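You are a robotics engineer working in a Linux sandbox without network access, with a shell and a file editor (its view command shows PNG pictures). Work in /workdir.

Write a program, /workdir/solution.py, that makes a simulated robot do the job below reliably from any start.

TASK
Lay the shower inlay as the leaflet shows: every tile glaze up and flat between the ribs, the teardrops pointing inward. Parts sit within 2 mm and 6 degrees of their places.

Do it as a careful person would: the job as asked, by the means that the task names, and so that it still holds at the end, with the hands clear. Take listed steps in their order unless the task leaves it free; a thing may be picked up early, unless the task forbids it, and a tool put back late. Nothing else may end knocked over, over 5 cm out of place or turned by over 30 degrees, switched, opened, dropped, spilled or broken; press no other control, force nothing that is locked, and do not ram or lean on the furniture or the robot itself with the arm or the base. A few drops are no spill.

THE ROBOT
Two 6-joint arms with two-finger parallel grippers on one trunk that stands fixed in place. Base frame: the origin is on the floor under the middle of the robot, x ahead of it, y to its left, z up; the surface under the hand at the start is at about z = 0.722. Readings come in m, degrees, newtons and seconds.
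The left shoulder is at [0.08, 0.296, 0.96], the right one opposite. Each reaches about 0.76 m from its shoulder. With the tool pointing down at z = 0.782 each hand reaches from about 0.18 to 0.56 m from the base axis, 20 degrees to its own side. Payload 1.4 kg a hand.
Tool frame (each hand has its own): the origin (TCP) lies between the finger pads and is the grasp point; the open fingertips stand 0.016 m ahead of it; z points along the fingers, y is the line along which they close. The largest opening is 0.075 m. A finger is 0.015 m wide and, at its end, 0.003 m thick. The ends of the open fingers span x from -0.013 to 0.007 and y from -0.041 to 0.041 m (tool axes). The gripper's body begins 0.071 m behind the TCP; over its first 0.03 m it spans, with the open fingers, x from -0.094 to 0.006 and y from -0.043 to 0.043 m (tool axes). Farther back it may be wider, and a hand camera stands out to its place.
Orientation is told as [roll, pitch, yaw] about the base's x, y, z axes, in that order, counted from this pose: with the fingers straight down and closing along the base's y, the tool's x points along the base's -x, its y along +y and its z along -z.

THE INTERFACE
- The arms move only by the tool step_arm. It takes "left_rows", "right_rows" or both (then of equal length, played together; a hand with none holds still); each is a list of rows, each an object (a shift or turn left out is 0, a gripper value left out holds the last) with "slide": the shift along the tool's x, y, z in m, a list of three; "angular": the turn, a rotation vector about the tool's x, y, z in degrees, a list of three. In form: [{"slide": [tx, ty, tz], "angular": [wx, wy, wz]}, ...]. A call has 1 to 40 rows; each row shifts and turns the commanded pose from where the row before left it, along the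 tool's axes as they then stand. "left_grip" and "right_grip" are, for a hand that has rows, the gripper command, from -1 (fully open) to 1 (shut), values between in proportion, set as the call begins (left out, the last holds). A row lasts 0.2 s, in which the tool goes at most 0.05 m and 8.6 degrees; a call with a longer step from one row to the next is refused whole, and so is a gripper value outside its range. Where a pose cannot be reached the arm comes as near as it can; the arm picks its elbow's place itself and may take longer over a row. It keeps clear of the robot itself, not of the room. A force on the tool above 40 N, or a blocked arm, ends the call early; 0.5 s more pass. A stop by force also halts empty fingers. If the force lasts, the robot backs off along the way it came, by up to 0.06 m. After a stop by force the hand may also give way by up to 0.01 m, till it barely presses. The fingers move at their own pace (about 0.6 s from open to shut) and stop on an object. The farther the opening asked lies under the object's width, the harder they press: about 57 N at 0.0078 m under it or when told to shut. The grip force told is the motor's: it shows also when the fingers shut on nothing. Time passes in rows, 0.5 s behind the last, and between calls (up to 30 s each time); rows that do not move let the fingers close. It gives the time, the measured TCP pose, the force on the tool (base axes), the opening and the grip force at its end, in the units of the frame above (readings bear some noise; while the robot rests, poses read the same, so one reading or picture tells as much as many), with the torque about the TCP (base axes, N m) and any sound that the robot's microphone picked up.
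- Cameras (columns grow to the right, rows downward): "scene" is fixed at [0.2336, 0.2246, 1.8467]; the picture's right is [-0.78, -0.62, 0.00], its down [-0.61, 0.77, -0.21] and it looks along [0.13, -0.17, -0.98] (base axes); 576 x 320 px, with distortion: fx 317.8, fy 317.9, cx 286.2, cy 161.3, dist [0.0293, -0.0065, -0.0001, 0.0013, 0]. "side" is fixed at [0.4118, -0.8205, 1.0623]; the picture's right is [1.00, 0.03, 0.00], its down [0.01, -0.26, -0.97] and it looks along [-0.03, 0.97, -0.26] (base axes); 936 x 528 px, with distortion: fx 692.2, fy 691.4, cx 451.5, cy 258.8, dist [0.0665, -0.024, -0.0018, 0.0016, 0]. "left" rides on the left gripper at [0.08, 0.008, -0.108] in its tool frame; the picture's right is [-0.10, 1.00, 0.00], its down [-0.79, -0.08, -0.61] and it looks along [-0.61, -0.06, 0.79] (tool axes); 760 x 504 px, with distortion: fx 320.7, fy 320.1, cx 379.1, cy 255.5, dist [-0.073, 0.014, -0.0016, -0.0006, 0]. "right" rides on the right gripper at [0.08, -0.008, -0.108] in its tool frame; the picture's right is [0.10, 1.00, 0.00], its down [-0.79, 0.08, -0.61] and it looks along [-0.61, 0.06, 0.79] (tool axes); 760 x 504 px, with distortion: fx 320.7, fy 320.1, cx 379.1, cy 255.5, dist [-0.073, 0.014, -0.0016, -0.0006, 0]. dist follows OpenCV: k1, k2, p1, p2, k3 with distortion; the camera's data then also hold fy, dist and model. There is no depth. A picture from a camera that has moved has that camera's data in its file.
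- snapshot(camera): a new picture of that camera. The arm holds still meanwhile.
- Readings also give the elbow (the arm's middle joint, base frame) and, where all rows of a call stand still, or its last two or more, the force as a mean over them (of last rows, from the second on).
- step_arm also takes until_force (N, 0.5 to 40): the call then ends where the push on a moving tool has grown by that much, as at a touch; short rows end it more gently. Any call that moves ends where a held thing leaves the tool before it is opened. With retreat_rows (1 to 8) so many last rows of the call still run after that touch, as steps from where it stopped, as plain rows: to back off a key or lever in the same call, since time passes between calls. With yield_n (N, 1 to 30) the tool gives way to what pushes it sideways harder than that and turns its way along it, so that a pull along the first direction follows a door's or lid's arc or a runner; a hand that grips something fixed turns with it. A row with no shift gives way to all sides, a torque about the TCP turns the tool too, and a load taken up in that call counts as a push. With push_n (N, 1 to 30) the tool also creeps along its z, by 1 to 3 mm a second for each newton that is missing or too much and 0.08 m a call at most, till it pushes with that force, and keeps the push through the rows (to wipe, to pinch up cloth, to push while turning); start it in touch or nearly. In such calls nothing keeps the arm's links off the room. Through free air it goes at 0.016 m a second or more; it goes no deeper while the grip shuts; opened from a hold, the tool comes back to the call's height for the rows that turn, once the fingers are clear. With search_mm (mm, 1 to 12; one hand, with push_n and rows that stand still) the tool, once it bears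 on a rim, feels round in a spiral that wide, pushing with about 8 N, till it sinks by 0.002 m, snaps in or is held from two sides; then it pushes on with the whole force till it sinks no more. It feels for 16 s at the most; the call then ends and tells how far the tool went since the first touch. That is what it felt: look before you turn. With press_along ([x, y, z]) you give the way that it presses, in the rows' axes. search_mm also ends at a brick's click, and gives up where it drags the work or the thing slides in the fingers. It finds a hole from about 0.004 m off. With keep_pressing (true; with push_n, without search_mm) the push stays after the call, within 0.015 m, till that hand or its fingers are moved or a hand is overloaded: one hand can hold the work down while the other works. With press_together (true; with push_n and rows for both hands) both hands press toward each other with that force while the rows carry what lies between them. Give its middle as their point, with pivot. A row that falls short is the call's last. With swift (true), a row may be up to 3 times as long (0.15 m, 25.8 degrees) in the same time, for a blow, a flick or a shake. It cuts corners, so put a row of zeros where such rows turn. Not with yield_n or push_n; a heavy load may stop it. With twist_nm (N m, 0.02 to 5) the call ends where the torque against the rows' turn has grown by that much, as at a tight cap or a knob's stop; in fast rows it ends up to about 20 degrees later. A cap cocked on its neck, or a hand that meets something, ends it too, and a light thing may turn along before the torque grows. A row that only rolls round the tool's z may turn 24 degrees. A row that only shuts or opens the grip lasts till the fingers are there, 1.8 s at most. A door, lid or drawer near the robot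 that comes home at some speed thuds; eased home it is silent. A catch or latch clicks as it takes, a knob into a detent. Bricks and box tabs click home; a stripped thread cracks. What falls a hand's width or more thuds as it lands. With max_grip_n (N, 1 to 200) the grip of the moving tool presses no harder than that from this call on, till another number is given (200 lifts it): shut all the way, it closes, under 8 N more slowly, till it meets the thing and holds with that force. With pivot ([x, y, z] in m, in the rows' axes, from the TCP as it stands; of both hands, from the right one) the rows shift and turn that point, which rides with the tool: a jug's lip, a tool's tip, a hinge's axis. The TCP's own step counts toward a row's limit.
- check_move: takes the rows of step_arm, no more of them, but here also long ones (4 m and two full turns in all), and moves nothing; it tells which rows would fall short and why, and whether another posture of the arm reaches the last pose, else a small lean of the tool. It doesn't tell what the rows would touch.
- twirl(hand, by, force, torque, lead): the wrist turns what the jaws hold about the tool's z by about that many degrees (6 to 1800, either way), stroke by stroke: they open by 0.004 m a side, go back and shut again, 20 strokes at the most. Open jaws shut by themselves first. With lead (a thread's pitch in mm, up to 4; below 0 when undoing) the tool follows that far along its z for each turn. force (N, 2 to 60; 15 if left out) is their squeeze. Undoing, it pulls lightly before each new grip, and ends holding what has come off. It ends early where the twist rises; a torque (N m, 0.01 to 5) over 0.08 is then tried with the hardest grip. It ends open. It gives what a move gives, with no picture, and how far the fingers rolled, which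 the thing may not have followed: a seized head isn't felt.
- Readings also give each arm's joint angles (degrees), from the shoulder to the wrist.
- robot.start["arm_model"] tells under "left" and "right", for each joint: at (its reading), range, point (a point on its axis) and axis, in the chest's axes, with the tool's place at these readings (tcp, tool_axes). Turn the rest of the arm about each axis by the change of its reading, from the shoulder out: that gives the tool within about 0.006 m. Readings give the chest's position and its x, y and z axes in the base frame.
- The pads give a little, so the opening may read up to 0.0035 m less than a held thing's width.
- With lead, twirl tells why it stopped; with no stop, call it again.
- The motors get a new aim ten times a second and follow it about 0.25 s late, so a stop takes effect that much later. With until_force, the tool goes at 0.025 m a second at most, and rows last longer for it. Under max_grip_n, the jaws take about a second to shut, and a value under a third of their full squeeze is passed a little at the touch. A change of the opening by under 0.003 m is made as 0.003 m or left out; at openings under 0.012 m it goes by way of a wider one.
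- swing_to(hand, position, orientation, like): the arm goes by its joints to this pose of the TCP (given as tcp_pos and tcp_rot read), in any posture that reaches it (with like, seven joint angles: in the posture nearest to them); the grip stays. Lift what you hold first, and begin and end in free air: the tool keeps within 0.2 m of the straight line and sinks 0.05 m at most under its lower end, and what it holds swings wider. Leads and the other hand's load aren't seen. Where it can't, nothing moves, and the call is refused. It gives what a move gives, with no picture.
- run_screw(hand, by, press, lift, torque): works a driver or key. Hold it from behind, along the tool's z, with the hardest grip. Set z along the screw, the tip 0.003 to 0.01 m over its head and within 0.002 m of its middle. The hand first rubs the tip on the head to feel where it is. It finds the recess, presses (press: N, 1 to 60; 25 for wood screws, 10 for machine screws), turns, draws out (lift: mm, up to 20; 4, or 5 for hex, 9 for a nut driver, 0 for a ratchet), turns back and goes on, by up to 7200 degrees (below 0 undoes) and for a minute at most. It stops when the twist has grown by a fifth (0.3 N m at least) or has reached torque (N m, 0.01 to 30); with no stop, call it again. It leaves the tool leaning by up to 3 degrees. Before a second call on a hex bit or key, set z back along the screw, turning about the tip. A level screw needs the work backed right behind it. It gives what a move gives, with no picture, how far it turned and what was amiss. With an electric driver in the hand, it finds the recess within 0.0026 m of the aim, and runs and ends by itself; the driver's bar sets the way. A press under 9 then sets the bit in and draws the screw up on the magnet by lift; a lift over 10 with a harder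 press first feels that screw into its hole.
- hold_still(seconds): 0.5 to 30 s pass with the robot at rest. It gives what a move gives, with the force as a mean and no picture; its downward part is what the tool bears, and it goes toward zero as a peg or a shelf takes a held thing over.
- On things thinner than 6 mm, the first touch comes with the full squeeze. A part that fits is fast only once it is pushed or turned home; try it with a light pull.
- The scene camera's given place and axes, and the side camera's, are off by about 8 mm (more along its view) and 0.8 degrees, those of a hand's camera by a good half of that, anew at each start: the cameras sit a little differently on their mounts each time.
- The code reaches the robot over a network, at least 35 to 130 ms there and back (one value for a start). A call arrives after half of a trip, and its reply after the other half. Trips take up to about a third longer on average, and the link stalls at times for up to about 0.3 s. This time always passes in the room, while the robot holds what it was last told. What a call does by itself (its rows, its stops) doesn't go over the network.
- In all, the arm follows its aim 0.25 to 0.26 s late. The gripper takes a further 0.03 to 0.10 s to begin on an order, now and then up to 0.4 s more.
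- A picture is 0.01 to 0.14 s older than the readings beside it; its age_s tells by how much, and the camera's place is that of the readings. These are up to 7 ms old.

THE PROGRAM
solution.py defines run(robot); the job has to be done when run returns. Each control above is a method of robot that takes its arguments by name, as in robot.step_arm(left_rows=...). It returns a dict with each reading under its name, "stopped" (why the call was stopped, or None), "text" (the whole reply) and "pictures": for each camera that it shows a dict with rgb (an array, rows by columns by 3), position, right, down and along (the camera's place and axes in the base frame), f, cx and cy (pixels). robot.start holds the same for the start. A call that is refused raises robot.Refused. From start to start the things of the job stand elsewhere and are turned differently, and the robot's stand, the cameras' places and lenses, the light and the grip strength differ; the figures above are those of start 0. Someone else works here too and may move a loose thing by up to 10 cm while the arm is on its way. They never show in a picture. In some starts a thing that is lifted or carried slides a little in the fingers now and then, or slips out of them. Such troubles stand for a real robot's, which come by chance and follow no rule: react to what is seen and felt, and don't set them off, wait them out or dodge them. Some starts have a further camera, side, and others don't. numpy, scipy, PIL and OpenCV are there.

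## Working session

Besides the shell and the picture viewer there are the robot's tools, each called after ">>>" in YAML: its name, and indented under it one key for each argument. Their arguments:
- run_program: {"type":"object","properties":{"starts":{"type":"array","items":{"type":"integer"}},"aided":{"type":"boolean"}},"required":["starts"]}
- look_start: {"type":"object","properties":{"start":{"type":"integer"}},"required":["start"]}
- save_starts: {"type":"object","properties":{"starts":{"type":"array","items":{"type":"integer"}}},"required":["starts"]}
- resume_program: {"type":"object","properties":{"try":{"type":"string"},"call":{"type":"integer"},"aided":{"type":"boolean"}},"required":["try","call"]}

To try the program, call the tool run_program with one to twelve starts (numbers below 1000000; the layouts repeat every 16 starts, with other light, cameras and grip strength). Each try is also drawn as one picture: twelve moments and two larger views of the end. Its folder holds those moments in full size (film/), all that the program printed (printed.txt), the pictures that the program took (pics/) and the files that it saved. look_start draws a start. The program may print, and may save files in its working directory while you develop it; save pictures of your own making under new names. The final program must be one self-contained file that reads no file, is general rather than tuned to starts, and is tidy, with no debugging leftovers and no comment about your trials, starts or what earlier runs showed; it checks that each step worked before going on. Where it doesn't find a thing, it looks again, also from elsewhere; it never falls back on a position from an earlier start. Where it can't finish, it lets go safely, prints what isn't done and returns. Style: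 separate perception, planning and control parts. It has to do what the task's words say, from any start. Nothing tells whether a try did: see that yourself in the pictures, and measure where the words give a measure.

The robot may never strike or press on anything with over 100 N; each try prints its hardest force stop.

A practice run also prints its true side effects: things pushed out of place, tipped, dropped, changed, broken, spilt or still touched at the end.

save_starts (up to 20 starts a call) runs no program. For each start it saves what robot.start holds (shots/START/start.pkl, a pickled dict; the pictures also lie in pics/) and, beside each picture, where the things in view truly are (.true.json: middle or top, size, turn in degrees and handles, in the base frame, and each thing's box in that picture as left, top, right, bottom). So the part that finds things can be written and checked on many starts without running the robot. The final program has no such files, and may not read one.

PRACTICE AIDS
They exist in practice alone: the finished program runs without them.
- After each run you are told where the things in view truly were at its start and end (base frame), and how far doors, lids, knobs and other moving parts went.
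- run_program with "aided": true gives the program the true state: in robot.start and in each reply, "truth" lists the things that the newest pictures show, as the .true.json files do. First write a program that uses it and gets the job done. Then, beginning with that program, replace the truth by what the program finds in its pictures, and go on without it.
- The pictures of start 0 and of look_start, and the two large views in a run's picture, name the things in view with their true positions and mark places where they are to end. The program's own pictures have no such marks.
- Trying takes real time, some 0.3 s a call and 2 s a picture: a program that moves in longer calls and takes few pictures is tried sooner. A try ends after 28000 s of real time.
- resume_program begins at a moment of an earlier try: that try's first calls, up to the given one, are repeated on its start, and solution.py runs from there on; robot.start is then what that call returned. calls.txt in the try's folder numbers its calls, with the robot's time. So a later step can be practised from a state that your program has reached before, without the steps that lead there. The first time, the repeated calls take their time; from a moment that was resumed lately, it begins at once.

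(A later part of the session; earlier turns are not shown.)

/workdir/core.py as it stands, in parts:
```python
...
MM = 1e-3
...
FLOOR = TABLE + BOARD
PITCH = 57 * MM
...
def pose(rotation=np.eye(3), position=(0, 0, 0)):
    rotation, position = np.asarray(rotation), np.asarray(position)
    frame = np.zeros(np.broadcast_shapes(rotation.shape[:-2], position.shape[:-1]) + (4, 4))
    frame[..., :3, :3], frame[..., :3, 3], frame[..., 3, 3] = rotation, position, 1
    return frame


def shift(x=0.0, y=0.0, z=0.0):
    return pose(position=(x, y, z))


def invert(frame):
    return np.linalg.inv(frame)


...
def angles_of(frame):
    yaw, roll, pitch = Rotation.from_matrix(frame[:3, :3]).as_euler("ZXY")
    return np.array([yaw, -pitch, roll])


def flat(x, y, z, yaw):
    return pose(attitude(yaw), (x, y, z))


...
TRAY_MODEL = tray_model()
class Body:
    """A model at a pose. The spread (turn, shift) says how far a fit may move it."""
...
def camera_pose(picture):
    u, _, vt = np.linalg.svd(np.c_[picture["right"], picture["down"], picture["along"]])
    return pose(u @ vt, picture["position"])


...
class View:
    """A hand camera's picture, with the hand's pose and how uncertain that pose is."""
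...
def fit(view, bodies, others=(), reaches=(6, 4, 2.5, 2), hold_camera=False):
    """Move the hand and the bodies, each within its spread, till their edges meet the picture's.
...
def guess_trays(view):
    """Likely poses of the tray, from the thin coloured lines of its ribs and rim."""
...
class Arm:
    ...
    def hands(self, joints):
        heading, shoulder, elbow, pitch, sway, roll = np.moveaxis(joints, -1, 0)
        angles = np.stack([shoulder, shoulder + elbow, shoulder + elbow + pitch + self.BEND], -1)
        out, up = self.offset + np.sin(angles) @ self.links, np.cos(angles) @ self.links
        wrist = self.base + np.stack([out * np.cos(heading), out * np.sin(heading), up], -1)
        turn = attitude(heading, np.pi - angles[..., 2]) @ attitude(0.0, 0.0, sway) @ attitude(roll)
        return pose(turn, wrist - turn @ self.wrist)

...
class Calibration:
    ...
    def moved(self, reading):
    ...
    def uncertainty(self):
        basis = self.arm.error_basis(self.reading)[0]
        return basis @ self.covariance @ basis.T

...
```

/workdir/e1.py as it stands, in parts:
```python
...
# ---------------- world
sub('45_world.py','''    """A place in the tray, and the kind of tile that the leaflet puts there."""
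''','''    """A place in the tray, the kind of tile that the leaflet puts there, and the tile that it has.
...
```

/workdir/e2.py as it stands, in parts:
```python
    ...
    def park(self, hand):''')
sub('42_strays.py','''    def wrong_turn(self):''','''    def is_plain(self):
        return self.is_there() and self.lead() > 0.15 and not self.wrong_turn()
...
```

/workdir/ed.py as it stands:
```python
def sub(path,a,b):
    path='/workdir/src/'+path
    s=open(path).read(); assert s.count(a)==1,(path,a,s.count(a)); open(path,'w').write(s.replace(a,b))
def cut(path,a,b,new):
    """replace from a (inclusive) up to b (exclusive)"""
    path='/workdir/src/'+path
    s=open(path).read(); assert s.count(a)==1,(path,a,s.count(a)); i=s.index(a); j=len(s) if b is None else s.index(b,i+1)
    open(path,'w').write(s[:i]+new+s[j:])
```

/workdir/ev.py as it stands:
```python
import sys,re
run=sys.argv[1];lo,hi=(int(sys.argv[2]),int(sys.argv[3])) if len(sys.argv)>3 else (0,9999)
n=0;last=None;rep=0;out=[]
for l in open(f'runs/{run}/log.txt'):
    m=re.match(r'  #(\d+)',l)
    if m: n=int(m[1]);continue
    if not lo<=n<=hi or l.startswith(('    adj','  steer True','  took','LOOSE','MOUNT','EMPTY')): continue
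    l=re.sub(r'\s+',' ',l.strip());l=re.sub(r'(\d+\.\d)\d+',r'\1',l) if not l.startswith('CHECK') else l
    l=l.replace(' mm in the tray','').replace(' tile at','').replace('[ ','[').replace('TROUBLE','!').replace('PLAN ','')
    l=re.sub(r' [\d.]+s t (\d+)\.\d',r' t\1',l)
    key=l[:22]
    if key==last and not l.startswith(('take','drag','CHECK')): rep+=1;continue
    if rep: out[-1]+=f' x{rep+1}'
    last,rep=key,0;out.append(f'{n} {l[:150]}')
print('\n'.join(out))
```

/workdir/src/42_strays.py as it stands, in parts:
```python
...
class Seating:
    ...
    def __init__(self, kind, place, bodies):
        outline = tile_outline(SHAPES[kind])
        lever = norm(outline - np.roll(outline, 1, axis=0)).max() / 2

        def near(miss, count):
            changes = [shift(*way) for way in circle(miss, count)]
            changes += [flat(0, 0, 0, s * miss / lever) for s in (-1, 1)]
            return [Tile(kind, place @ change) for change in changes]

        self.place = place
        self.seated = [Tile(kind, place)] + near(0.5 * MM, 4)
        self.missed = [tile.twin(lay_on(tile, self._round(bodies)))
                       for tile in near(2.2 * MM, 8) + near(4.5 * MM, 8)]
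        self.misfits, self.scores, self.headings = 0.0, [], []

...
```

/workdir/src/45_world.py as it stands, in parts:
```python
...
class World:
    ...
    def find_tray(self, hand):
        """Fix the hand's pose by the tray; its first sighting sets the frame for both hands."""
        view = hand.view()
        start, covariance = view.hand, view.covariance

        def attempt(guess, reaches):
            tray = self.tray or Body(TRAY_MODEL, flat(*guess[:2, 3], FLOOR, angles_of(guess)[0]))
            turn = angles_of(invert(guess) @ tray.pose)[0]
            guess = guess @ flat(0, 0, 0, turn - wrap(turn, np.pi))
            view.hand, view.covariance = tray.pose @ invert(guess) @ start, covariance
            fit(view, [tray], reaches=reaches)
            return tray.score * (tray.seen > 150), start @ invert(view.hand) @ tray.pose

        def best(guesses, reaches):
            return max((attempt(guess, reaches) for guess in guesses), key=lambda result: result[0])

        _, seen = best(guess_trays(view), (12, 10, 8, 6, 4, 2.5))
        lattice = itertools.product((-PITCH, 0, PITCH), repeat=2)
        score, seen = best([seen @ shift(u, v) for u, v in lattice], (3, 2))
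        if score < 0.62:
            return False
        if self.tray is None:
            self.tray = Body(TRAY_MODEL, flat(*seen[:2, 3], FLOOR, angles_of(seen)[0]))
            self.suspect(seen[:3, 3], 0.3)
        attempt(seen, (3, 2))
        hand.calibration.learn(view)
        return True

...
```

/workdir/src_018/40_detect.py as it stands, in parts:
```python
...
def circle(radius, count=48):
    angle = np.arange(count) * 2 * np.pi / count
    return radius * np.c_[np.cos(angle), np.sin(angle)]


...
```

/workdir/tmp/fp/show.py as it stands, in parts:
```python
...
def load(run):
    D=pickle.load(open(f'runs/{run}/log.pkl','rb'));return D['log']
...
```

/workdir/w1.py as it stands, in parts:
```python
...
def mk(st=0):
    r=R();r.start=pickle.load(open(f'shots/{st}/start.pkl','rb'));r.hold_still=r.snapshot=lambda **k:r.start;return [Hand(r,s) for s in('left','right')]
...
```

View /workdir/tmp/v.png

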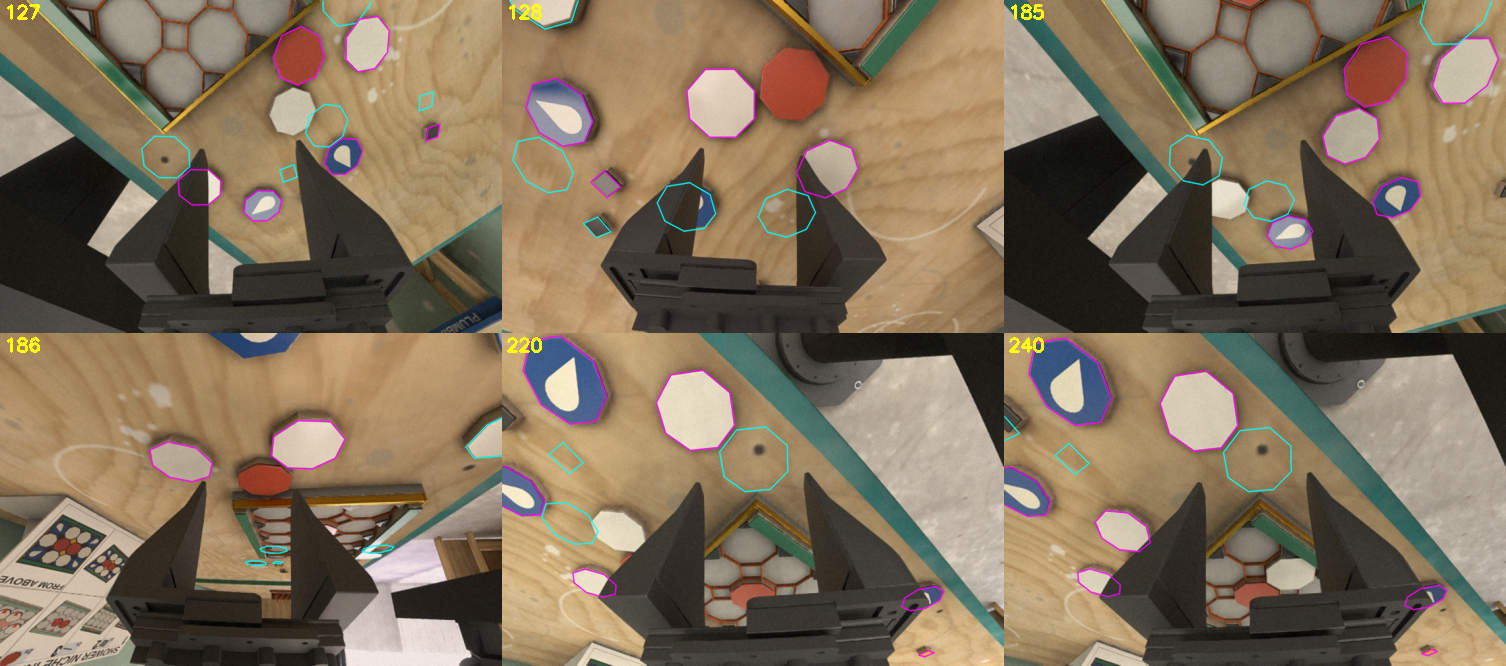

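```bash
cd /workdir; for s in 2 3 4 7 9 12; do echo $s $(grep -c LOOSE runs/019_start$s/log.txt) $(grep "^TRAY\|^MOUNT" runs/019_start$s/log.txt) ; grep -m6 "^  #" runs/019_start$s/log.txt | cut -c1-110; done; ls runs/019_start2/pics | head -12; head -30 runs/019_start2/calls.txt | cut -c1-80 | grep snap
```

```text
2 23 MOUNT 0.98 MOUNT 0.99 TRAY 0.3989 0.1015 -2.87 missing set() looks 9
  #0 l sure11 s3 d[ 0.43 -0.28  0.08  2.29  3.08  0.27] z83.6 e56 loose 4 missing {'green', 'red', 'white', 'y
  #1 l sure11 s2 d[ 0.16  0.11 -0.29  0.65 -1.58  1.18] z89.2 e51 loose 9 missing {'white', 'red', 'yellow', '
  #2 r sure11 s14 d[ 1.07 -0.62  0.26 -3.69 -2.7   1.02] z80.4 e51 loose 11 missing {'white', 'red', 'yellow',
  #3 r sure11 s7 d[ 0.44 -0.76  0.02 -2.57 -2.22  2.  ] z86.7 e30 loose 14 missing {'blue', 'red', 'black', 'y
  #4 l sure11 s8 d[-0.52  0.08  0.07  3.87 -0.13  2.1 ] z163.6 e60 loose 17 missing {'blue', 'red', 'black'}
  #5 l sure11 s4 d[-0.35 -0.02  0.03 -0.01 -1.42  0.08] z156.5 e60 loose 17 missing {'blue', 'red', 'black'}
3 20 MOUNT 1.0 MOUNT 0.99 TRAY 0.3415 -0.0082 -0.97 missing set() looks 21
  #0 l sure11 s2 d[ 0.14 -0.29  0.15  0.49  1.61 -0.57] z73.6 e34 loose 3 missing {'yellow', 'green', 'black',
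  #1 l sure11 s2 d[ 0.35 -0.17 -0.17 -1.58 -0.4   0.14] z79.3 e46 loose 7 missing {'yellow', 'black', 'red', '
  #2 r sure11 s2 d[ 0.37  0.44 -0.1  -0.94  1.68 -0.18] z72.5 e60 loose 8 missing {'yellow', 'black', 'red', '
  #3 r sure11 s6 d[ 0.62 -0.67  0.22 -3.68 -0.27 -0.06] z71.7 e40 loose 11 missing {'white', 'yellow', 'black'
  #4 r sure11 s2 d[ 0.22 -0.02  0.12 -1.76  1.56  0.23] z152.3 e50 loose 11 missing {'yellow', 'black', 'red',
  #5 r sure10 s1 d[-0.09  0.15  0.01 -1.08 -0.75 -0.61] z150.4 e34 loose 12 missing {'yellow', 'black', 'red',
4 20 MOUNT 0.99 MOUNT 0.99 TRAY 0.4077 0.201 -2.82 missing {'blue'} looks 28
  #0 l sure11 s2 d[ 0.23 -0.77 -0.16  4.18  1.75  1.27] z72.1 e86 loose 2 missing {'red', 'blue', 'black', 'gr
  #1 l sure11 s7 d[ 0.17 -0.43 -0.19  5.56 -3.99  1.31] z72.4 e45 loose 5 missing {'red', 'blue', 'black', 'gr
  #2 r sure11 s8 d[ 0.67  0.42 -0.05 -1.31  1.25  1.51] z80.6 e22 loose 10 missing {'red', 'blue', 'black', 'g
  #3 r sure11 s10 d[ 0.18 -0.84 -0.11 -0.82 -2.23  3.74] z86.1 e38 loose 13 missing {'red', 'blue', 'black'}
  #4 l sure11 s6 d[-0.52 -0.07  0.17  3.09  1.37  0.84] z150.7 e70 loose 14 missing {'blue', 'yellow', 'black'
  #5 l sure11 s4 d[-0.37  0.01  0.13  1.68 -0.65 -0.09] z143.3 e55 loose 15 missing {'blue', 'white', 'black'}
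7 18 MOUNT 0.99 MOUNT 0.98 TRAY 0.4415 0.1381 1.63 missing {'blue', 'yellow'} looks 28
  #0 l sure11 s4 d[-0.2  -0.25 -0.26 -2.34 -1.84 -0.69] z75.6 e66 loose 2 missing {'yellow', 'green', 'red', '
  #1 l sure11 s1 d[-0.09 -0.41 -0.09 -0.54  0.75  0.31] z80.1 e48 loose 7 missing {'black', 'red', 'white', 'b
  #2 r sure11 s2 d[-0.08  0.05  0.23 -0.46  2.42  1.15] z71.7 e24 loose 9 missing {'black', 'red', 'white', 'b
  #3 r sure11 s2 d[-0.08 -0.34 -0.07 -0.15 -0.15  2.69] z84.2 e40 loose 13 missing {'yellow', 'blue', 'black'}
  #4 l sure11 s5 d[-0.2  -0.51  0.28  2.41  1.69  0.22] z153.1 e53 loose 16 missing {'yellow', 'blue', 'black'
  #5 l sure11 s4 d[-0.34 -0.11  0.2  -0.6  -0.18 -0.09] z150.3 e37 loose 15 missing {'yellow', 'blue', 'black'
9 20 MOUNT 0.98 MOUNT 0.98 TRAY 0.3421 0.1082 -0.69 missing set() looks 14
  #0 l sure11 s1 d[ 0.25 -0.45  0.09  0.37  1.3   0.37] z74.4 e72 loose 4 missing {'green', 'yellow', 'white',
  #1 l sure11 s2 d[ 0.08 -0.4  -0.14 -0.45 -1.57 -0.16] z73.0 e49 loose 9 missing {'yellow', 'white', 'black',
  #2 r sure11 s12 d[ 1.    0.32 -0.   -1.2  -1.58  1.49] z88.6 e42 loose 9 missing {'yellow', 'white', 'black'
  #3 r sure11 s2 d[ 0.09 -0.27  0.34 -1.8  -2.4   0.1 ] z86.1 e31 loose 13 missing {'yellow', 'black', 'blue'}
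  #4 l sure11 s3 d[-0.36 -0.2   0.24  1.46  0.37  1.95] z153.4 e74 loose 18 missing {'black', 'blue'}
  #5 l sure11 s4 d[-0.33  0.06  0.02 -0.34 -1.64 -0.25] z148.1 e55 loose 17 missing {'black', 'blue'}
12 20 MOUNT 1.0 MOUNT 0.99 TRAY 0.35 -0.0636 -2.46 missing set() looks 10
  #0 l sure11 s4 d[ 0.29  0.16  0.05 -3.83  4.3  -0.25] z73.7 e29 loose 4 missing {'white', 'green', 'blue', '
  #1 l sure11 s3 d[-0.04 -0.   -0.38 -2.6  -2.39  0.19] z78.3 e44 loose 7 missing {'white', 'blue', 'yellow', 
  #2 r sure11 s2 d[ 0.13  0.39 -0.06  1.34 -0.39 -1.03] z77.3 e65 loose 7 missing {'white', 'blue', 'yellow', 
  #3 r sure11 s1 d[ 0.3  -0.27  0.31  0.07  0.47  0.25] z78.5 e47 loose 8 missing {'white', 'blue', 'yellow', 
  #4 r sure11 s5 d[ 0.81 -0.3   0.05 -0.97  2.6  -0.11] z154.6 e90 loose 13 missing {'white', 'blue', 'yellow'
  #5 l sure11 s1 d[-0.17 -0.14  0.02  2.58 -1.55 -1.  ] z142.8 e92 loose 18 missing {'black', 'yellow'}
000_left.json
000_left.png
000_right.json
000_right.png
000_scene.json
000_scene.png
000_side.json
000_side.png
002_left.json
002_left.png
004_right.json
004_right.png
2 2.1 s snapshot
4 4.4 s snapshot
7 8.2 s snapshot
9 9.5 s snapshot
13 14.9 s snapshot
15 15.9 s snapshot
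18 23.8 s snapshot
20 27.8 s snapshot
22 33.4 s snapshot
25 46.2 s snapshot
27 50.2 s snapshot
29 55.7 s snapshot
```

```bash
cd /workdir; cat runs/019_start9/pics/020_left.json | head -c 600; echo; ls runs/019_start9/pics | sed -n 9,34p | grep png | tr '\n' ' '; python - <<'EOF'
import cv2,numpy as np,glob
ims=[]
for s in (2,4,7,9,3,12):
    f=sorted(glob.glob(f'runs/019_start{s}/pics/*.png'))
    f=[x for x in f if int(x.split('/')[-1][:3])>=18 and len(x.split('/')[-1].split('_')[0])==3]
    l=[x for x in f if 'left' in x][0];r=[x for x in f if 'right' in x][0];print(l,r)
    ims.append(np.vstack([cv2.resize(cv2.imread(x),None,fx=.33,fy=.33,interpolation=cv2.INTER_AREA) for x in (l,r)]))
cv2.imwrite('tmp/v.png',np.hstack(ims))
EOF
```

```text
002_left.png 004_right.png 008_left.png 010_left.png 015_right.png 017_right.png 021_left.png 023_left.png 026_left.png 030_right.png 032_right.png 035_right.png 039_left.png runs/019_start2/pics/021_left.png runs/019_start2/pics/030_right.png
runs/019_start4/pics/021_left.png runs/019_start4/pics/031_right.png
runs/019_start7/pics/021_left.png runs/019_start7/pics/030_right.png
runs/019_start9/pics/021_left.png runs/019_start9/pics/030_right.png
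runs/019_start3/pics/021_left.png runs/019_start3/pics/031_right.png
runs/019_start12/pics/021_left.png runs/019_start12/pics/032_right.pngcat: runs/019_start9/pics/020_left.json: No such file or directory
```

View /workdir/tmp/v.png

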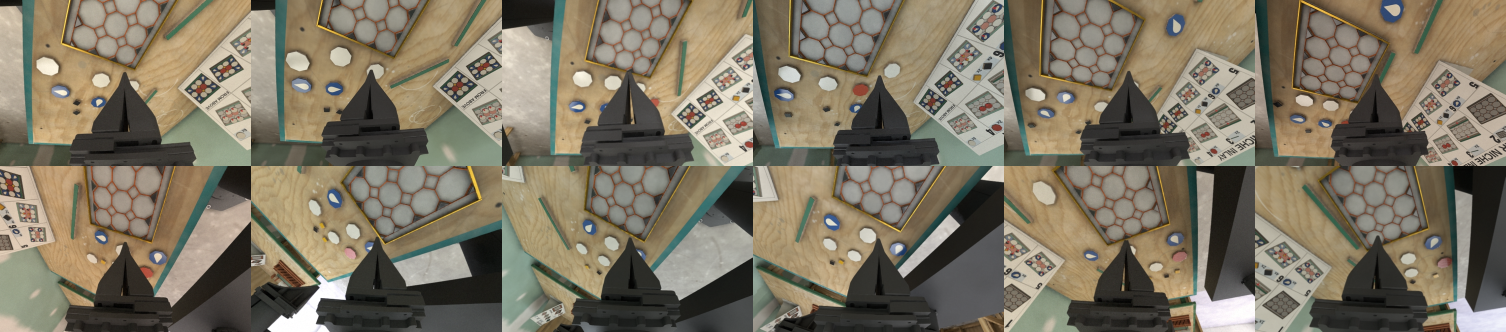

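```bash
cd /workdir; cat > b5.py <<'EOF'
from show import *
import glob,json
from w1 import mk
from PIL import Image
def pic(f):
    d=json.load(open(f[:-3]+'json'));d['rgb']=np.array(Image.open(f).convert('RGB'));return d
for run in sys.argv[1:]:
    L=load(run);st=int(run.split('start')[1]);H=mk(st)
    fs=sorted([x for x in glob.glob(f'runs/{run}/pics/*.png') if len(x.split('/')[-1].split('_')[0])==3 and int(x.split('/')[-1][:3])>0])
    for h in H:
        f=[x for x in fs if h.side in x];f=f[3 if int(run[:3])>=19 else 2]
        p=pic(f);mount=[e for e in L if e['side']==h.side][0]['mount']
        hand=camera_pose(p)@invert(h.nominal_mount);h.calibration.moved(hand)
        view=View(p,hand,h.calibration.uncertainty(),mount,0.);start,cov=view.hand,view.covariance
        def attempt(guess,reaches):
            tray=Body(TRAY_MODEL,flat(*guess[:2,3],FLOOR,angles_of(guess)[0]))
            view.hand,view.covariance=tray.pose@invert(guess)@start,cov
            fit(view,[tray],reaches=reaches)
            return tray.score,tray.seen,start@invert(view.hand)@tray.pose
        r=[attempt(g,(12,10,8,6,4,2.5)) for g in guess_trays(view)];m=lambda r:r[1]*(2*r[0]-1)
        seen=max(r,key=m)[2]
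        r=sorted([attempt(seen@shift(u,v),(3,2)) for u,v in itertools.product((-PITCH,0,PITCH),repeat=2)],key=m,reverse=True)
        print(run,h.side[0],*[f'| {m(x):.0f} {x[0]:.2f}/{x[1]} {x[2][:2,3].round(2)}' for x in r[:3]])
EOF
python b5.py 019_start{2,3,4,7,9,12} > tmp/o0 2>&1 & python b5.py 017_start{0,1,6,11} 016_start{8,13} > tmp/o1 2>&1; wait; cat tmp/o0 tmp/o1
```

```text
019_start2 l | 817 0.91/995 [0.4 0.1] | 524 0.91/639 [0.4  0.16] | 439 0.67/1261 [0.4  0.04]
019_start2 r | 901 0.93/1047 [0.4  0.06] | 654 0.94/745 [0.4  0.01] | 591 0.74/1213 [0.4  0.12]
019_start3 l | 1098 0.89/1406 [ 0.34 -0.01] | 777 0.84/1155 [0.34 0.05] | 552 0.69/1418 [ 0.34 -0.07]
019_start3 r | 940 0.89/1206 [ 0.35 -0.03] | 731 0.89/937 [ 0.35 -0.09] | 522 0.72/1210 [0.35 0.02]
019_start4 l | 615 0.92/739 [0.4  0.14] | 305 0.92/364 [0.41 0.2 ] | 276 0.73/598 [0.35 0.15]
019_start4 r | 1057 0.91/1290 [0.4  0.12] | 750 0.87/1016 [0.4  0.07] | 558 0.81/892 [0.46 0.12]
019_start7 l | 944 0.91/1154 [0.44 0.08] | 698 0.92/834 [0.44 0.14] | 578 0.73/1252 [0.44 0.02]
019_start7 r | 880 0.93/1032 [0.45 0.09] | 605 0.92/721 [0.45 0.03] | 501 0.71/1209 [0.45 0.14]
019_start9 l | 972 0.92/1159 [0.34 0.05] | 695 0.92/828 [0.34 0.11] | 576 0.71/1387 [ 0.34 -0.01]
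019_start9 r | 706 0.92/839 [0.34 0.02] | 392 0.91/479 [ 0.34 -0.04] | 336 0.65/1107 [0.35 0.08]
019_start12 l | 1030 0.87/1392 [ 0.35 -0.06] | 443 0.66/1382 [ 0.35 -0.01] | 437 0.69/1122 [ 0.35 -0.12]
019_start12 r | 809 0.83/1242 [ 0.34 -0.06] | 614 0.80/1040 [ 0.34 -0.12] | 385 0.66/1196 [ 0.34 -0.01]
017_start0 l | 588 0.90/733 [0.4  0.14] | 312 0.91/378 [0.4 0.2] | 267 0.72/612 [0.34 0.14]
017_start0 r | 1104 0.92/1301 [0.39 0.15] | 903 0.89/1170 [0.39 0.09] | 616 0.77/1161 [0.39 0.2 ]
017_start1 l | 1052 0.93/1232 [0.5  0.05] | 636 0.78/1136 [0.5  0.11] | 623 0.79/1074 [ 0.5 -0. ]
017_start1 r | 940 0.89/1210 [0.51 0.06] | 783 0.89/995 [ 0.51 -0.  ] | 480 0.72/1099 [0.5  0.11]
017_start6 l | 701 0.92/835 [0.5  0.16] | 414 0.92/494 [0.5  0.21] | 291 0.63/1147 [0.5 0.1]
017_start6 r | 790 0.82/1240 [0.5  0.17] | 449 0.67/1313 [0.5  0.11] | 319 0.63/1184 [0.5  0.23]
017_start11 l | 593 0.88/776 [ 0.49 -0.07] | 252 0.72/579 [ 0.49 -0.12] | 197 0.59/1102 [ 0.49 -0.01]
017_start11 r | 1030 0.88/1347 [ 0.51 -0.04] | 694 0.79/1202 [ 0.51 -0.1 ] | 634 0.81/1040 [0.51 0.02]
Traceback (most recent call last):
  File "/workdir/b5.py", line 12, in <module>
    p=pic(f);mount=[e for e in L if e['side']==h.side][0]['mount']
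                   ~~~~~~~~~~~~~~~~~~~~~~~~~~~~~~~~~~~^^^
IndexError: list index out of range
```

```bash
cd /workdir; python - <<'EOF'
from ed import *
sub('45_world.py','''            return tray.score * (tray.seen > 150), start @ invert(view.hand) @ tray.pose
''','''            return tray.seen * (2 * tray.score - 1), start @ invert(view.hand) @ tray.pose
''')
sub('45_world.py','''        score, seen = best([seen @ shift(u, v) for u, v in lattice], (3, 2))
        if score < 0.62:
''','''        merit, seen = best([seen @ shift(u, v) for u, v in lattice], (3, 2))
        if merit < 480:
''')
sub('45_world.py','''        """Fix the hand's pose by the tray; its first sighting sets the frame for both hands."""
''','''        """Fix the hand's pose by the tray; its first sighting sets the frame for both hands.

        The ribs repeat, so a pose's merit is the count of edge points found less those missed.
        """
''')
EOF
python ev.py 019_start3 | cut -c1-140 | awk '!/NO \[|no tile can/' | head -90
```

```text
20 TRAY 0.3 -0.0 -0.9 missing set() looks 21
20 take green left 0.6 [526.1 311.3 722. ] [-72.0 -0. 0. ] grasp [-0. -5. 0.] [-51.3 0. 9.5] 27.2 green (-94, 0) t172
31 CHECK green (-94, 0) 1 filled 30 2 seated +0.11/0.29 +0.42/1.63 [0.91 0.98]
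31 take green right 2.4 [611.6 -122.1 722. ] [-96.0 -0. 0. ] grasp [180. 5. -15.] [49.3 0.5 7.5] 27.2 green (94, 0) t169
33 ! the tile is not where it was
33 take green right 3.3 [613.0 -121.9 722. ] [-96.2 -0. 0. ] grasp [180. 10. -15.] [63.2 0.5 7.5] 27.2 green (94, 0) t228
46 steer False z 3.0 err [2.0 -0.4 2.7] [-0.2 0.8 -0.0]
46 ! the tile did not come to its place
51 steer False z 3.0 err [0.6 -0.8 2.7] [-0.0 0.6 0.0]
51 ! the tile did not come to its place
57 steer False z 3.0 err [0.8 -0.0 2.6] [-0.1 0.7 0.0]
57 ! the tile did not come to its place
60 take green right 0.7 [322.6 -338.9 722. ] [89.9 -0. 0. ] grasp [-0. -10. 0.] [-52. 0. 9.5] 27.2 green (94, 0) t305
70 steer False z 3.0 err [-0.1 0.0 2.7] [0.0 -0.9 -0.2]
70 ! the tile did not come to its place
76 steer False z 3.0 err [-0.2 0.4 2.7] [0.0 -0.8 0.1]
76 ! the tile did not come to its place
82 steer False z 3.0 err [-0.0 -0.0 2.3] [0.1 -0.4 -0.3]
82 ! the tile did not come to its place
85 take green right 0.5 [321.5 -278.7 722. ] [45.0 -0. 0. ] grasp [-0. -5. 0.] [-51.3 0. 9.5] 27.2 green (94, 0) t378
95 steer False z 1.2 err [-0.4 0.4 6.2] [-0.2 0.3 0.0]
95 ! the tile did not come to its place
103 steer False z 3.0 err [-0.1 0.8 2.1] [-0.1 -0.7 -0.1]
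103 ! the tile did not come to its place
103 FAULT drop green [92.7 1.3 53.0] [89.7 2.2 0.2 ]
103 ! injected slip
105 STRAY green [92.9 -3.3 9.3] [90.7 -3.0 0.0] 0.8 perched 106
106 drag green right 0.5 [434.3 -13.1 743.7] [89.7 -3.0 0.0] spot [-45. 0. 16.] att [62.9 -0. 0. ] way [1.0 5.2 ] green (94, 0) t446
112 CHECK green (94, 0) 0 filled 110 3 seated -0.06/0.74 -0.09/1.58 -0.12/2.16 [0.58 0.56 0.41]
112 take red left 0.3 [228.2 274.0 722. ] [24.9 -0. 0. ] grasp [-90. -15. 0.] [0. 6.2 5. ] 67.0 red (0, 28) t216
115 FAULT drop red [-3.4 99.1 33.3] [5.6 0.0 -0.4]
115 ! injected slip
115 STRAY red [-5.1 97.9 8.1] [6.5 -0.3 17.2] 0.9 loose 116
116 take red left 0.8 [338.0 89.7 742.5] [5.5 -0.3 17.2] grasp [-90. -5. 0.] [0. 5. 5.] 67.0 red (0, -28) t512
130 CHECK red (0, -28) 3 filled 129 2 seated +0.11/1.84 +0.53/4.02 [0.87 0.99]
130 take red right 0.4 [493.3 -256.5 722. ] [5.5 -0. 0. ] grasp [90. -10. 0.] [-0. -5.6 5. ] 67.0 red (0, 28) t483
140 CHECK red (0, 28) 2 NOT FILLED 138 3 perched -0.77/1.51 -0.70/1.85 -1.00/2.79 [0.75 0.41 0.71] [1.56 1.56 2.86] [-0. 4.21 4.33]
140 drag red left 0.4 [343.5 21.7 737.2] [-0.9 4.2 4.3] spot [7.6 7.6 10. ] att [-43.0 -0. 0. ] way [-3.0 -2.8] red (0, 28) t554
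146 CHECK red (0, 28) 2 NOT FILLED 144 3 empty -0.13/-0.96 +0.27/-1.60 -0.05/-2.61 [0.73 1. 0.51] [0. 0. 0.] [0. -0. 0.]
148 STRAY red [1.3 33.3 3.8] [-0.2 0.1 1.0] 1.0 perched 149
149 drag red left 0.3 [343.3 25.0 738.2] [-1.2 0.1 1.0] spot [4.1 9.9 10. ] att [-42.6 -0. 0. ] way [-2. -6.7] red (0, 28) t639
155 CHECK red (0, 28) 2 NOT FILLED 153 3 empty -0.14/-0.95 +0.24/-1.62 -0.07/-2.59 [0.81 1. 0.43] [0. 0. 0.] [0. -0. 0.]
172 STRAY red [-0.8 -28.3 9.9] [43.0 -0.5 -0.2] 0.9 loose 173
173 take red right 0.7 [340.1 -36.5 744.3] [42.1 -0.5 -0.2] grasp [45. -10. 0.] [-4. -4. 5.] 67.0 red (0, 28) t840
176 ! the tile is not where it was
176 take red right 0.6 [341.6 -41.3 742.6] [43.4 -3.1 -2.2] grasp [45. -10. 0.] [-4. -4. 5.] 67.0 red (0, 28) t860
179 ! the tile is not where it was
179 take red left 0.9 [341.9 -41.3 742.1] [43.4 -4.6 -2.9 ] grasp [-135. -10. 0.] [4. 4. 5.] 67.0 red (0, 28) t849
182 FAULT offset red [2.8 0.1] -5.7
187 CHECK red (0, 28) 2 filled 186 2 seated +0.07/1.47 +0.28/2.86 [0.98 0.98]
187 take white right 0.2 [217.7 -154.7 722. ] [-5. -0. 0.] grasp [45. -10. 0.] [-4. -4. 5.] 67.0 white (0, -86) t877
199 CHECK white (0, -86) 5 NOT FILLED 197 3 empty -0.44/1.52 -0.53/2.44 -0.66/3.48 [0.48 0.47 0.4 ] [-1.56 1.56 2.87] [-0. -4.34 4.27]
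199 take white left 0.3 [329.2 354.5 722. ] [10.2 -0. 0. ] grasp [-90. -10. 0.] [0. 5.6 5. ] 67.0 white (0, 86) t911
200 ! the tile is not where it was
200 take white left 0.3 [329.6 299.0 722. ] [9.3 -0. 0. ] grasp [45. -10. 0.] [-4. -4. 5.] 67.0 white (0, 86) t958
207 CHECK white (0, 86) 4 filled 207 1 seated +0.53/1.89 [1.]
207 take white left 0.4 [397.6 164.5 722. ] [11.9 -0. 0. ] grasp [-0. -10. 0.] [-5.6 0. 5. ] 67.0 white (-57, -28) t983
217 CHECK white (-57, -28) 9 filled 217 1 seated +0.25/1.56 [1.]
218 take white left 0.4 [419.8 262.8 722. ] [31.6 -0. 0. ] grasp [-45. -10. 0.] [-4. 4. 5.] 67.0 white (-57, 28) t1013
229 CHECK white (-57, 28) 8 filled 229 1 seated +0.28/1.51 [1.]
229 take white right 0.6 [509.8 -103.0 722. ] [28.9 -0. 0. ] grasp [90. -5. 0.] [-0. -5. 5.] 67.0 white (57, -28) t1023
230 ! the tile is not where it was
236 take white right 0.9 [436.6 -166.0 722. ] [22.6 -0. 0. ] grasp [45. 5. 0.] [-2.3 -2.3 5. ] 67.0 white (57, -28) t1099
238 ! the tile is not where it was
242 take white right 1.3 [508.9 -102.4 722. ] [28.8 -0. 0. ] grasp [45. 5. 0.] [-2.3 -2.3 5. ] 67.0 white (57, -28) t1143
243 ! the tile is not where it was
249 take white right 1.5 [511.4 -45.8 722. ] [29.3 -0. 0. ] grasp [-90. 5. 0.] [0. 3.3 5. ] 67.0 white (57, 28) t1204
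251 ! the tile is not where it was
257 take white right 1.7 [434.9 -165.4 722. ] [23.5 -0. 0. ] grasp [-90. 10. 0.] [0. 2.5 5. ] 67.0 white (57, -28) t1277
259 ! the tile is not where it was
264 take white right 1.5 [437.7 -165.2 722. ] [22.8 -0. 0. ] grasp [45. 10. 0.] [-1.8 -1.8 5. ] 67.0 white (57, -28) t1315
266 ! the tile is not where it was
266 take white right 1.1 [436.8 -165.0 722. ] [23.5 -0. 0. ] grasp [-90. -15. 0.] [0. 6.2 5. ] 67.0 white (57, -28) t1348
269 FAULT drop white [65.5 -46.0 31.5] [41.7 0.2 -0.1]
269 ! injected slip
269 STRAY white [59.1 -32.3 4.6] [46.7 -3.8 -10.3 ] 1.0 perched 270
275 drag white right 0.9 [400.1 -41.5 739.0] [-0. 4.6 -9.9] spot [6.3 -8.5 10.7] att [-53.9 -0. 15. ] way [-3.3 5.2] white (57, -28) t1407
280 CHECK white (57, -28) 7 filled 280 1 seated +0.49/1.99 [0.99]
283 STRAY white [-56.7 84.2 2.3] [-0.7 -0.1 -2.4] 1.0 loose 284
284 drag white left 0.4 [286.1 76.9 736.7] [-1.7 -0.1 -2.4] spot [-4.2 6.8 10. ] att [-44.1 -0. 0. ] way [10. -17.3] None t1337
291 take white right 0.6 [509.6 -49.7 722. ] [29.6 -0. 0. ] grasp [90. -5. 0.] [-0. -5. 5.] 67.0 white (57, 28) t1467
293 ! the tile is not where it was
293 take white right 0.9 [511.6 -45.2 722. ] [29.5 -0. 0. ] grasp [90. -5. 0.] [-0. -5. 5.] 67.0 white (57, 28) t1515
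295 ! the tile is not where it was
298 STRAY white [-56.4 84.8 1.2] [43.8 0.9 -0.9] 1.0 loose 299
299 drag white left 0.7 [286.5 77.5 735.6] [42.9 0.9 -0.9] spot [7.7 2.3 10. ] att [-58.0 -10. 0. ] way [-10. -17.3] None t1500
303 STRAY white [53.0 -79.7 5.9] [1.9 0.0 3.1] 0.8 loose 304
304 take white right 1.4 [393.2 -88.8 740.3] [0.9 0.0 3.1] grasp [45. 5. 0.] [-2.3 -2.3 5. ] 61.0 white (57, 28) t1561
304 STRAY white [-0.4 -83.4 2.8] [46.3 7.2 8.1] 0.8 perched 305
305 ! the tile is not where it was
```

```bash
cd /workdir; python ev.py 019_start12 | sed -E 's/ grasp .*\] [0-9.]+ / /' | cut -c1-150 | awk '!/NO \[|no tile can|injected/' | head -120
```

```text
9 TRAY 0.3 -0.0 -2.4 missing set() looks 10
9 take green right 0.6 [487.8 -83.4 722. ] [92.1 -0. 0. ] green (94, 0) t91
25 CHECK green (94, 0) 0 filled 24 2 seated +0.08/0.53 +0.15/1.52 [0.98 0.98]
25 take green left 0.6 [530. 164.8 722. ] [99.2 -0. 0. ] green (-94, 0) t109
36 CHECK green (-94, 0) 1 filled 35 2 seated +0.12/0.29 +0.42/1.56 [0.91 0.97]
36 take red right 0.4 [448.0 -336.8 722. ] [0. -0. 0.] red (0, -28) t156
39 FAULT drop red [69.2 -120.3 31.0] [1.0 -0.0 0. ]
39 STRAY red [72.0 -121.9 6.6] [51.6 35.0 29.8 ] 1.0 loose 40
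40 take red right 0.7 [416.7 -188.5 741.0] [49.1 35.0 29.8 ] red (0, -28) t223
44 ! the fingers did not come to the tile
44 take red right 1.0 [416.7 -188.1 740.2] [49.5 35.2 30.1] red (0, -28) t237
47 ! the fingers did not come to the tile
47 take red right 1.0 [416.5 -188.2 740.1] [49.1 34.7 30.2] red (0, 28) t244
51 FAULT drop red [23.3 -2.4 34.4] [9.7 6.9 7.1]
51 STRAY red [27.4 -3.0 4.1] [5.8 0.5 0.0] 0.9 loose 52
52 take red right 0.7 [377.2 -67.8 738.5] [3.3 0.5 0.0] red (0, -28) t278
65 CHECK red (0, -28) 3 filled 63 3 seated -0.06/1.16 +0.14/2.22 +0.19/3.23 [0.98 0.98 1. ]
65 take red left 1.8 [225.1 240.9 722. ] [-7.7 -0. 0. ] red (0, 28) t198
77 CHECK red (0, 28) 2 filled 76 2 seated -0.01/0.77 +0.32/2.01 [0.85 1. ]
77 take white right 0.2 [273.2 -233.1 722. ] [3.9 -0. 0. ] white (-57, -28) t333
93 CHECK white (-57, -28) 9 filled 93 1 seated +0.16/1.39 [0.99]
93 take white right 0.3 [361.0 -234.4 722. ] [14.1 -0. 0. ] white (0, -86) t405
101 CHECK white (0, -86) 5 filled 101 1 seated +0.26/1.35 [1.]
101 take white left 0.3 [361.0 241.4 722. ] [3.9 -0. 0. ] white (-57, 28) t375
104 FAULT offset white [-0.9 -2.0] -4.1
110 CHECK white (-57, 28) 8 filled 110 1 seated +0.33/1.50 [1.]
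110 take white left 0.4 [346.3 155.7 722. ] [-0.7 -0. 0. ] white (57, 28) t456
121 CHECK white (57, 28) 6 filled 120 2 seated +0.14/1.42 +1.28/2.70 [0.99 1. ]
121 take white left 0.4 [450.6 197.0 722. ] [-10.9 -0. 0. ] white (0, 86) t493
128 CHECK white (0, 86) 4 filled 128 1 seated +0.22/1.78 [1.]
128 take white right 0.4 [467.2 -256.4 722. ] [7.5 -0. 0. ] white (57, -28) t433
131 FAULT drop white [97.1 -100.3 32. ] [4.9 0.1 -0.0]
131 STRAY white [97.4 -100.4 16.3] [4.5 -0.8 -0.5] 1.0 loose 132
132 take white right 0.8 [443.0 -168.1 750.7] [2.0 -0.8 -0.5] white (57, -28) t544
135 !! play right stopped in row 9 (right hand): the held thing left the tool; the commanded pose is now the measured one [] [403.3 -94.5 772.8] [2.6 
135 ! the right hand did not get there
135 STRAY white [68.5 -50.3 11.3] [3.1 14.5 -1.1 ] 1.0 loose 136
136 take white right 1.1 [416.3 -116.8 745.7] [0.7 14.5 -1.1 ] white (57, -28) t568
143 CHECK white (57, -28) 7 filled 143 1 seated +0.24/1.39 [1.]
143 take blue right 0.3 [356.3 -353.7 722. ] [138.5 -0. 0. ] blue (57, -86) t589
146 FAULT offset blue [-0.3 -2.3] -5.7
152 CHECK blue (57, -86) 11 filled 151 2 seated +0.01/0.63 +0.23/1.35 [0.95 0.81]
152 take blue right 0.4 [252.2 -345.4 722. ] [-176.7 -0. 0. ] blue (57, 86) t617
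160 CHECK blue (57, 86) 10 filled 160 1 seated +0.20/1.52 [0.95]
160 take blue left 0.5 [247.4 125. 722. ] [51.9 -0. 0. ] blue (-57, -86) t521
172 CHECK blue (-57, -86) 13 filled 172 1 seated +0.27/0.98 [0.99]
172 take blue left 0.8 [430.9 120.2 722. ] [-168.3 -0. 0. ] blue (-57, 86) t682
180 CHECK blue (-57, 86) 12 filled 180 1 seated +0.16/1.11 [0.98]
180 take black left 0.3 [374.5 308.1 722. ] [33.7 -0. 0. ] black (28, 57) t712
183 FAULT drop black [57.2 167.5 30.3] [42.3 0.0 0.3]
184 take black left 0.6 [415.4 104.0 722. ] [29.2 -0. 0. ] black (28, 57) t743
187 FAULT drop black [55.3 129.0 31.6] [37.2 0.0 0.0]
193 take black right 0.5 [294.4 -428.9 722. ] [13.9 -0. 0. ] black (-28, 57) t816
205 CHECK black (-28, 57) 16 filled 204 2 seated -0.00/0.72 +0.23/1.27 [0.68 0.55]
211 take yellow left 0.3 [270.6 311.0 722. ] [5.8 -0. 0. ] yellow (-28, 0) t911
226 steer False z 7.3 err [0.2 1.0 -0.0] [-0.0 0.3 -0.1]
226 ! the tile did not come to its place
236 CHECK yellow (-28, 0) 19 filled 235 2 seated +0.11/1.00 +0.17/1.88 [1. 1.]
242 take yellow left 0.5 [484.6 322.8 722. ] [63.6 -0. 0. ] yellow (28, 0) t972
245 FAULT offset yellow [0.1 5. ] 5.7
256 CHECK yellow (28, 0) 18 filled 254 3 seated -0.02/1.14 -0.09/1.82 +0.01/2.64 [0.67 0.66 0.71]
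262 take black right 0.8 [536.9 -417.1 722. ] [54.7 -0. 0. ] black (28, -57) t1096
270 CHECK black (28, -57) 15 filled 269 2 seated -0.02/0.58 +0.32/0.89 [0.79 0.96]
276 drag black right 3.4 [189.7 -276.7 722. ] [42.0 -0. 0. ] spot [1.7 -2.3 10.7 ] att [38.7 -10. 15. ] way [25.9 -15. ] None t1206
286 drag black right 3.4 [191.4 -277.2 722. ] [43.7 -0. 0. ] spot [3.9 -0.9 10.7 ] att [39.4 -10. 15. ] way [30. 0.] None t1272
297 take black right 1.8 [192.8 -276.5 722. ] [43.8 -0. 0. ] black (-28, -57) t1322
305 CHECK black (-28, -57) 17 filled 304 2 seated +0.03/0.48 +0.26/1.04 [1. 0.97]
367 INSPECT [15]
368 CHECK black (28, -57) 15 filled 368 1 seated +0.20/0.56 [0.73]
428 END cpu 144 looks 429
```

```bash
cd /workdir; cat a2.py; python a2.py 019_start12:18:254,255,256,366,367 019_start12:19:235,236,366,367 2>&1 | tail -3
```

```text
# zoom on a slot in given looks: run:slot:n,n ...
from show import *
W=World()
ims=[]
for a in sys.argv[1:]:
    run,si,ns=a.split(':');L=load('017_start'+run if len(run)<3 else run);s=W.slots[int(si)]
    for n in map(int,ns.split(',')):
        e=L[n];v=mkview(e);T=e['tray']@s.local;c=v.pixels_of(apply(T,(0,0,.01)))
        h=50 if SHAPES[s.kind]=='dot' else 90
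        M=np.array([[1/(125/h),0,c[0]-h],[0,1/(125/h),c[1]-h]])
        im=cv2.warpAffine(v.rgb,M,(250,250),flags=cv2.INTER_CUBIC|cv2.WARP_INVERSE_MAP)
        p=v.pixels_of(apply(T,np.c_[tile_outline(SHAPES[s.kind]),np.full(len(tile_outline(SHAPES[s.kind])),.01)]))
        for q in (p-c+h)*125/h: cv2.circle(im,tuple(np.round(q).astype(int)),1,(255,0,255),-1)
        cv2.putText(im,f'{run}:{si}:{n}',(4,14),0,.45,(255,255,0),1);ims.append(im)
c=6
while len(ims)%c: ims.append(ims[0]*0)
cv2.imwrite('tmp/v.png',np.vstack([np.hstack(ims[i:i+c]) for i in range(0,len(ims),c)])[...,::-1])
```

View /workdir/tmp/v.png

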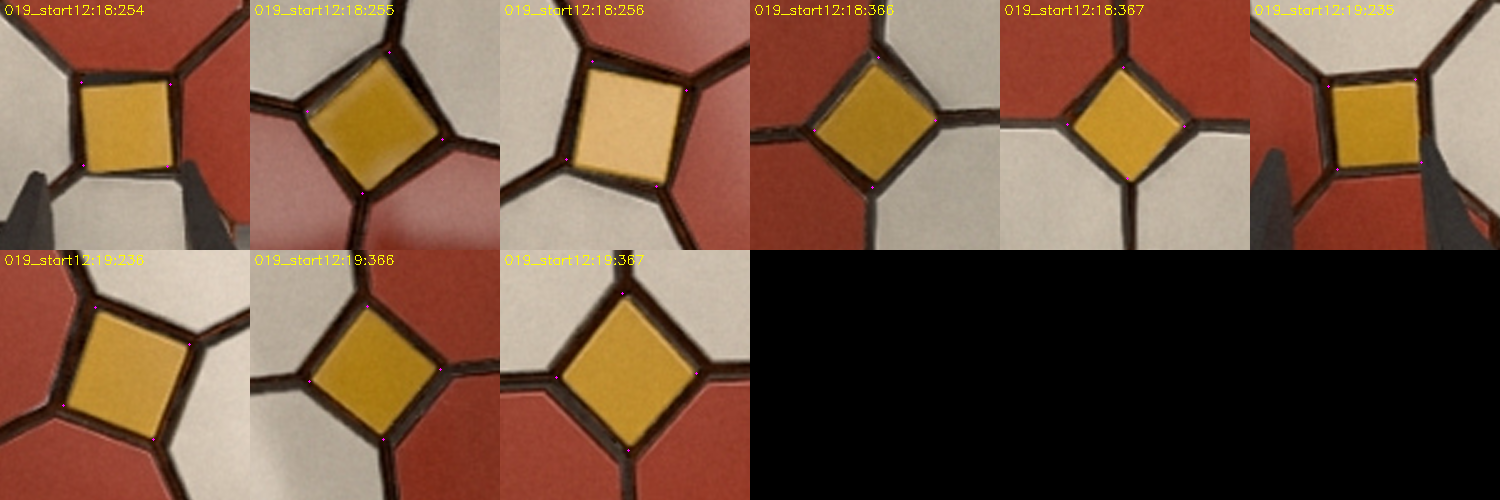

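```bash
cd /workdir; python - <<'EOF'
from ed import *
sub('42_strays.py','''        def near(miss, count):
            changes = [shift(*way) for way in circle(miss, count)]
''','''        def near(miss, shifts):
            changes = [shift(*way) for way in circle(miss, shifts)]
''')
sub('42_strays.py','''                       for tile in near(2.2 * MM, 8) + near(4.5 * MM, 8)]
''','''                       for tile in near(1.15 * MM, 0) + near(2.2 * MM, 8) + near(4.5 * MM, 8)]
''')
sub('40_detect.py','''    angle = np.arange(count) * 2 * np.pi / count
''','''    angle = np.linspace(0, 2 * np.pi, count, endpoint=False)
''')
EOF
python build.py; (python a3.py 0,3,019_start12 d; python a3.py 019_start12 o ) > tmp/o0 2>&1 & python a3.py 9,11,1 d > tmp/o1 2>&1; wait; cat tmp/o0 tmp/o1 | sed -E 's/\/[-0-9.]+//g' | cut -c1-80
```

```text
0 19 yel fil 288  +0.11 +0.13 [1. 1.] 1  
0 17 bla NOT 301  +0.04 +0.18 +0.39 [0.74 0.58 0.71] 1  
0 17 bla NOT 308  +0.04 +0.15 +0.32 [0.77 0.87 0.78] 1  
0 17 bla fil 315  -0.04 +0.18 +0.30 [0.75 1.   0.8 ] 1  
0 14 bla fil 325  -0.03 +0.33 +0.48 [0.52 0.8  0.91] 1  
0 18 yel fil 334  +0.10 +0.41 [1. 1.] 1  
0 15 bla fil 345  -0.02 +0.42 +0.44 [0.96 0.87 0.72] 1  
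0 16 bla fil 369  +0.10 +0.07 [0.83 0.89] 1  
3 19 yel fil 208  +0.12 +0.33 [1. 1.] 1  
3 16 bla NOT 225  -0.08 +0.23 +0.54 [0.67 0.74 1.  ] 1  
3 16 bla fil 231  +0.03 +0.29 +0.37 [0.82 0.96 1.  ] 1  
3 18 yel fil 240  +0.11 +0.24 [1. 1.] 1  
3 14 bla NOT 248  -0.08 +0.03 +0.03 [0.7  0.41 0.59] 1  
3 14 bla fil 256  +0.16 +0.36 +0.49 [0.77 0.82 0.95] 1  
3 15 bla NOT 267  +0.03 +0.18 +0.23 [0.85 0.73 0.91] 1  
3 15 bla NOT 274  -0.00 +0.23 +0.34 [0.84 0.95 0.72] 1  
3 15 bla NOT 281  -0.01 +0.20 +0.27 [0.83 0.81 0.76] 1  
3 15 bla fil 287  -0.06 +0.17 +0.26 [0.78 0.94 0.85] 1  
3 17 bla fil 297  +0.11 +0.31 +0.43 [0.77 0.96 0.93] 1  
12 16 bla fil 204  -0.01 +0.22 [0.68 0.55] 1  
12 19 yel fil 235  +0.11 +0.16 [1. 1.] 1  
12 18 yel fil 254  -0.02 -0.09 +0.02 [0.67 0.67 0.73] 1  
12 15 bla fil 269  -0.03 +0.32 [0.8  0.96] 1  
12 17 bla fil 304  +0.02 +0.24 [1.   0.94] 1  
12 15 bla fil 368  +0.19 [0.71] 1  
12 0 gre fil 24  +0.07 +0.13 [0.99 0.98] 1  0.4s
12 1 gre fil 35  +0.11 +0.40 [0.91 0.96] 1  0.4s
12 3 red fil 63  -0.06 +0.14 +0.19 [0.98 0.99 1.  ] 1  
12 2 red fil 76  -0.00 +0.32 [0.84 1.  ] 1  
12 9 whi fil 93  +0.17 [0.99] 1  
12 5 whi fil 101  +0.25 [1.] 1  
12 8 whi fil 110  +0.36 [1.] 1  
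12 6 whi fil 120  +0.14 +1.28 [0.98 1.  ] 1  
12 4 whi fil 128  +0.21 [1.] 1  
12 7 whi fil 143  +0.23 [1.] 1  
12 11 blu fil 151  +0.01 +0.23 [0.95 0.8 ] 1  
12 10 blu fil 160  +0.19 [0.9] 1  
12 13 blu fil 172  +0.27 [0.98] 1  
12 12 blu fil 180  +0.16 [0.97] 1  
9 17 bla NOT 245  -0.07 +0.29 +0.59 [0.71 0.75 0.93] 1  
9 17 bla fil 253  +0.14 +0.60 [0.91 0.94] 1  
9 16 bla fil 266  -0.00 +0.24 +0.40 [0.89 0.6  0.68] 1  
9 19 yel fil 275  +0.08 +0.39 [1.   0.99] 1  
9 15 bla NOT 283  +0.11 +0.32 +0.56 [0.75 0.71 0.89] 1  
9 15 bla fil 290  -0.05 +0.24 +0.25 [0.87 0.95 0.88] 1  
9 18 yel fil 299  +0.10 +0.43 [1. 1.] 1  
9 14 bla NOT 310  +0.15 +0.33 +0.54 [0.75 0.72 0.91] 1  
9 14 bla NOT 317  +0.13 +0.61 +0.86 [0.75 0.7  0.79] 1  
9 14 bla fil 323  +0.05 +0.44 [0.8  0.98] 1  
11 17 bla fil 244  +0.01 +0.33 +0.46 [0.74 0.67 0.98] 1  
11 16 bla NOT 254  +0.01 +0.17 +0.26 [0.5  1.   0.69] 1  
11 16 bla NOT 264  -0.02 +0.20 +0.23 [0.86 0.74 0.55] 1  
11 16 bla fil 272  +0.13 +0.32 [0.94 0.83] 1  
11 15 bla fil 280  -0.05 +0.01 +0.07 [0.95 0.62 0.52] 1  
11 19 yel fil 289  +0.29 +0.60 [1. 1.] 1  
11 14 bla fil 299  +0.01 +0.27 +0.36 [0.81 0.55 0.75] 1  
11 18 yel NOT 311  -0.74 -0.61 -0.87 [0.71 1.   0.96] 1  
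11 18 yel fil 317  +0.32 [1.] 1  
1 17 bla fil 231  -0.02 +0.16 +0.28 [0.8 0.6 0.7] 1  
1 19 yel fil 240  +0.11 +0.32 [1. 1.] 1  
1 14 bla fil 253  -0.03 +0.17 [0.94 0.65] 1  
1 15 bla NOT 261  +0.19 +0.37 +0.53 [0.7  0.95 0.45] 1  
1 15 bla NOT 277  -1.10 -0.54 -0.63 [0.55 0.21 0.4 ] 1  
1 18 yel fil 299  +0.35 +0.69 [1. 1.] 1  
```

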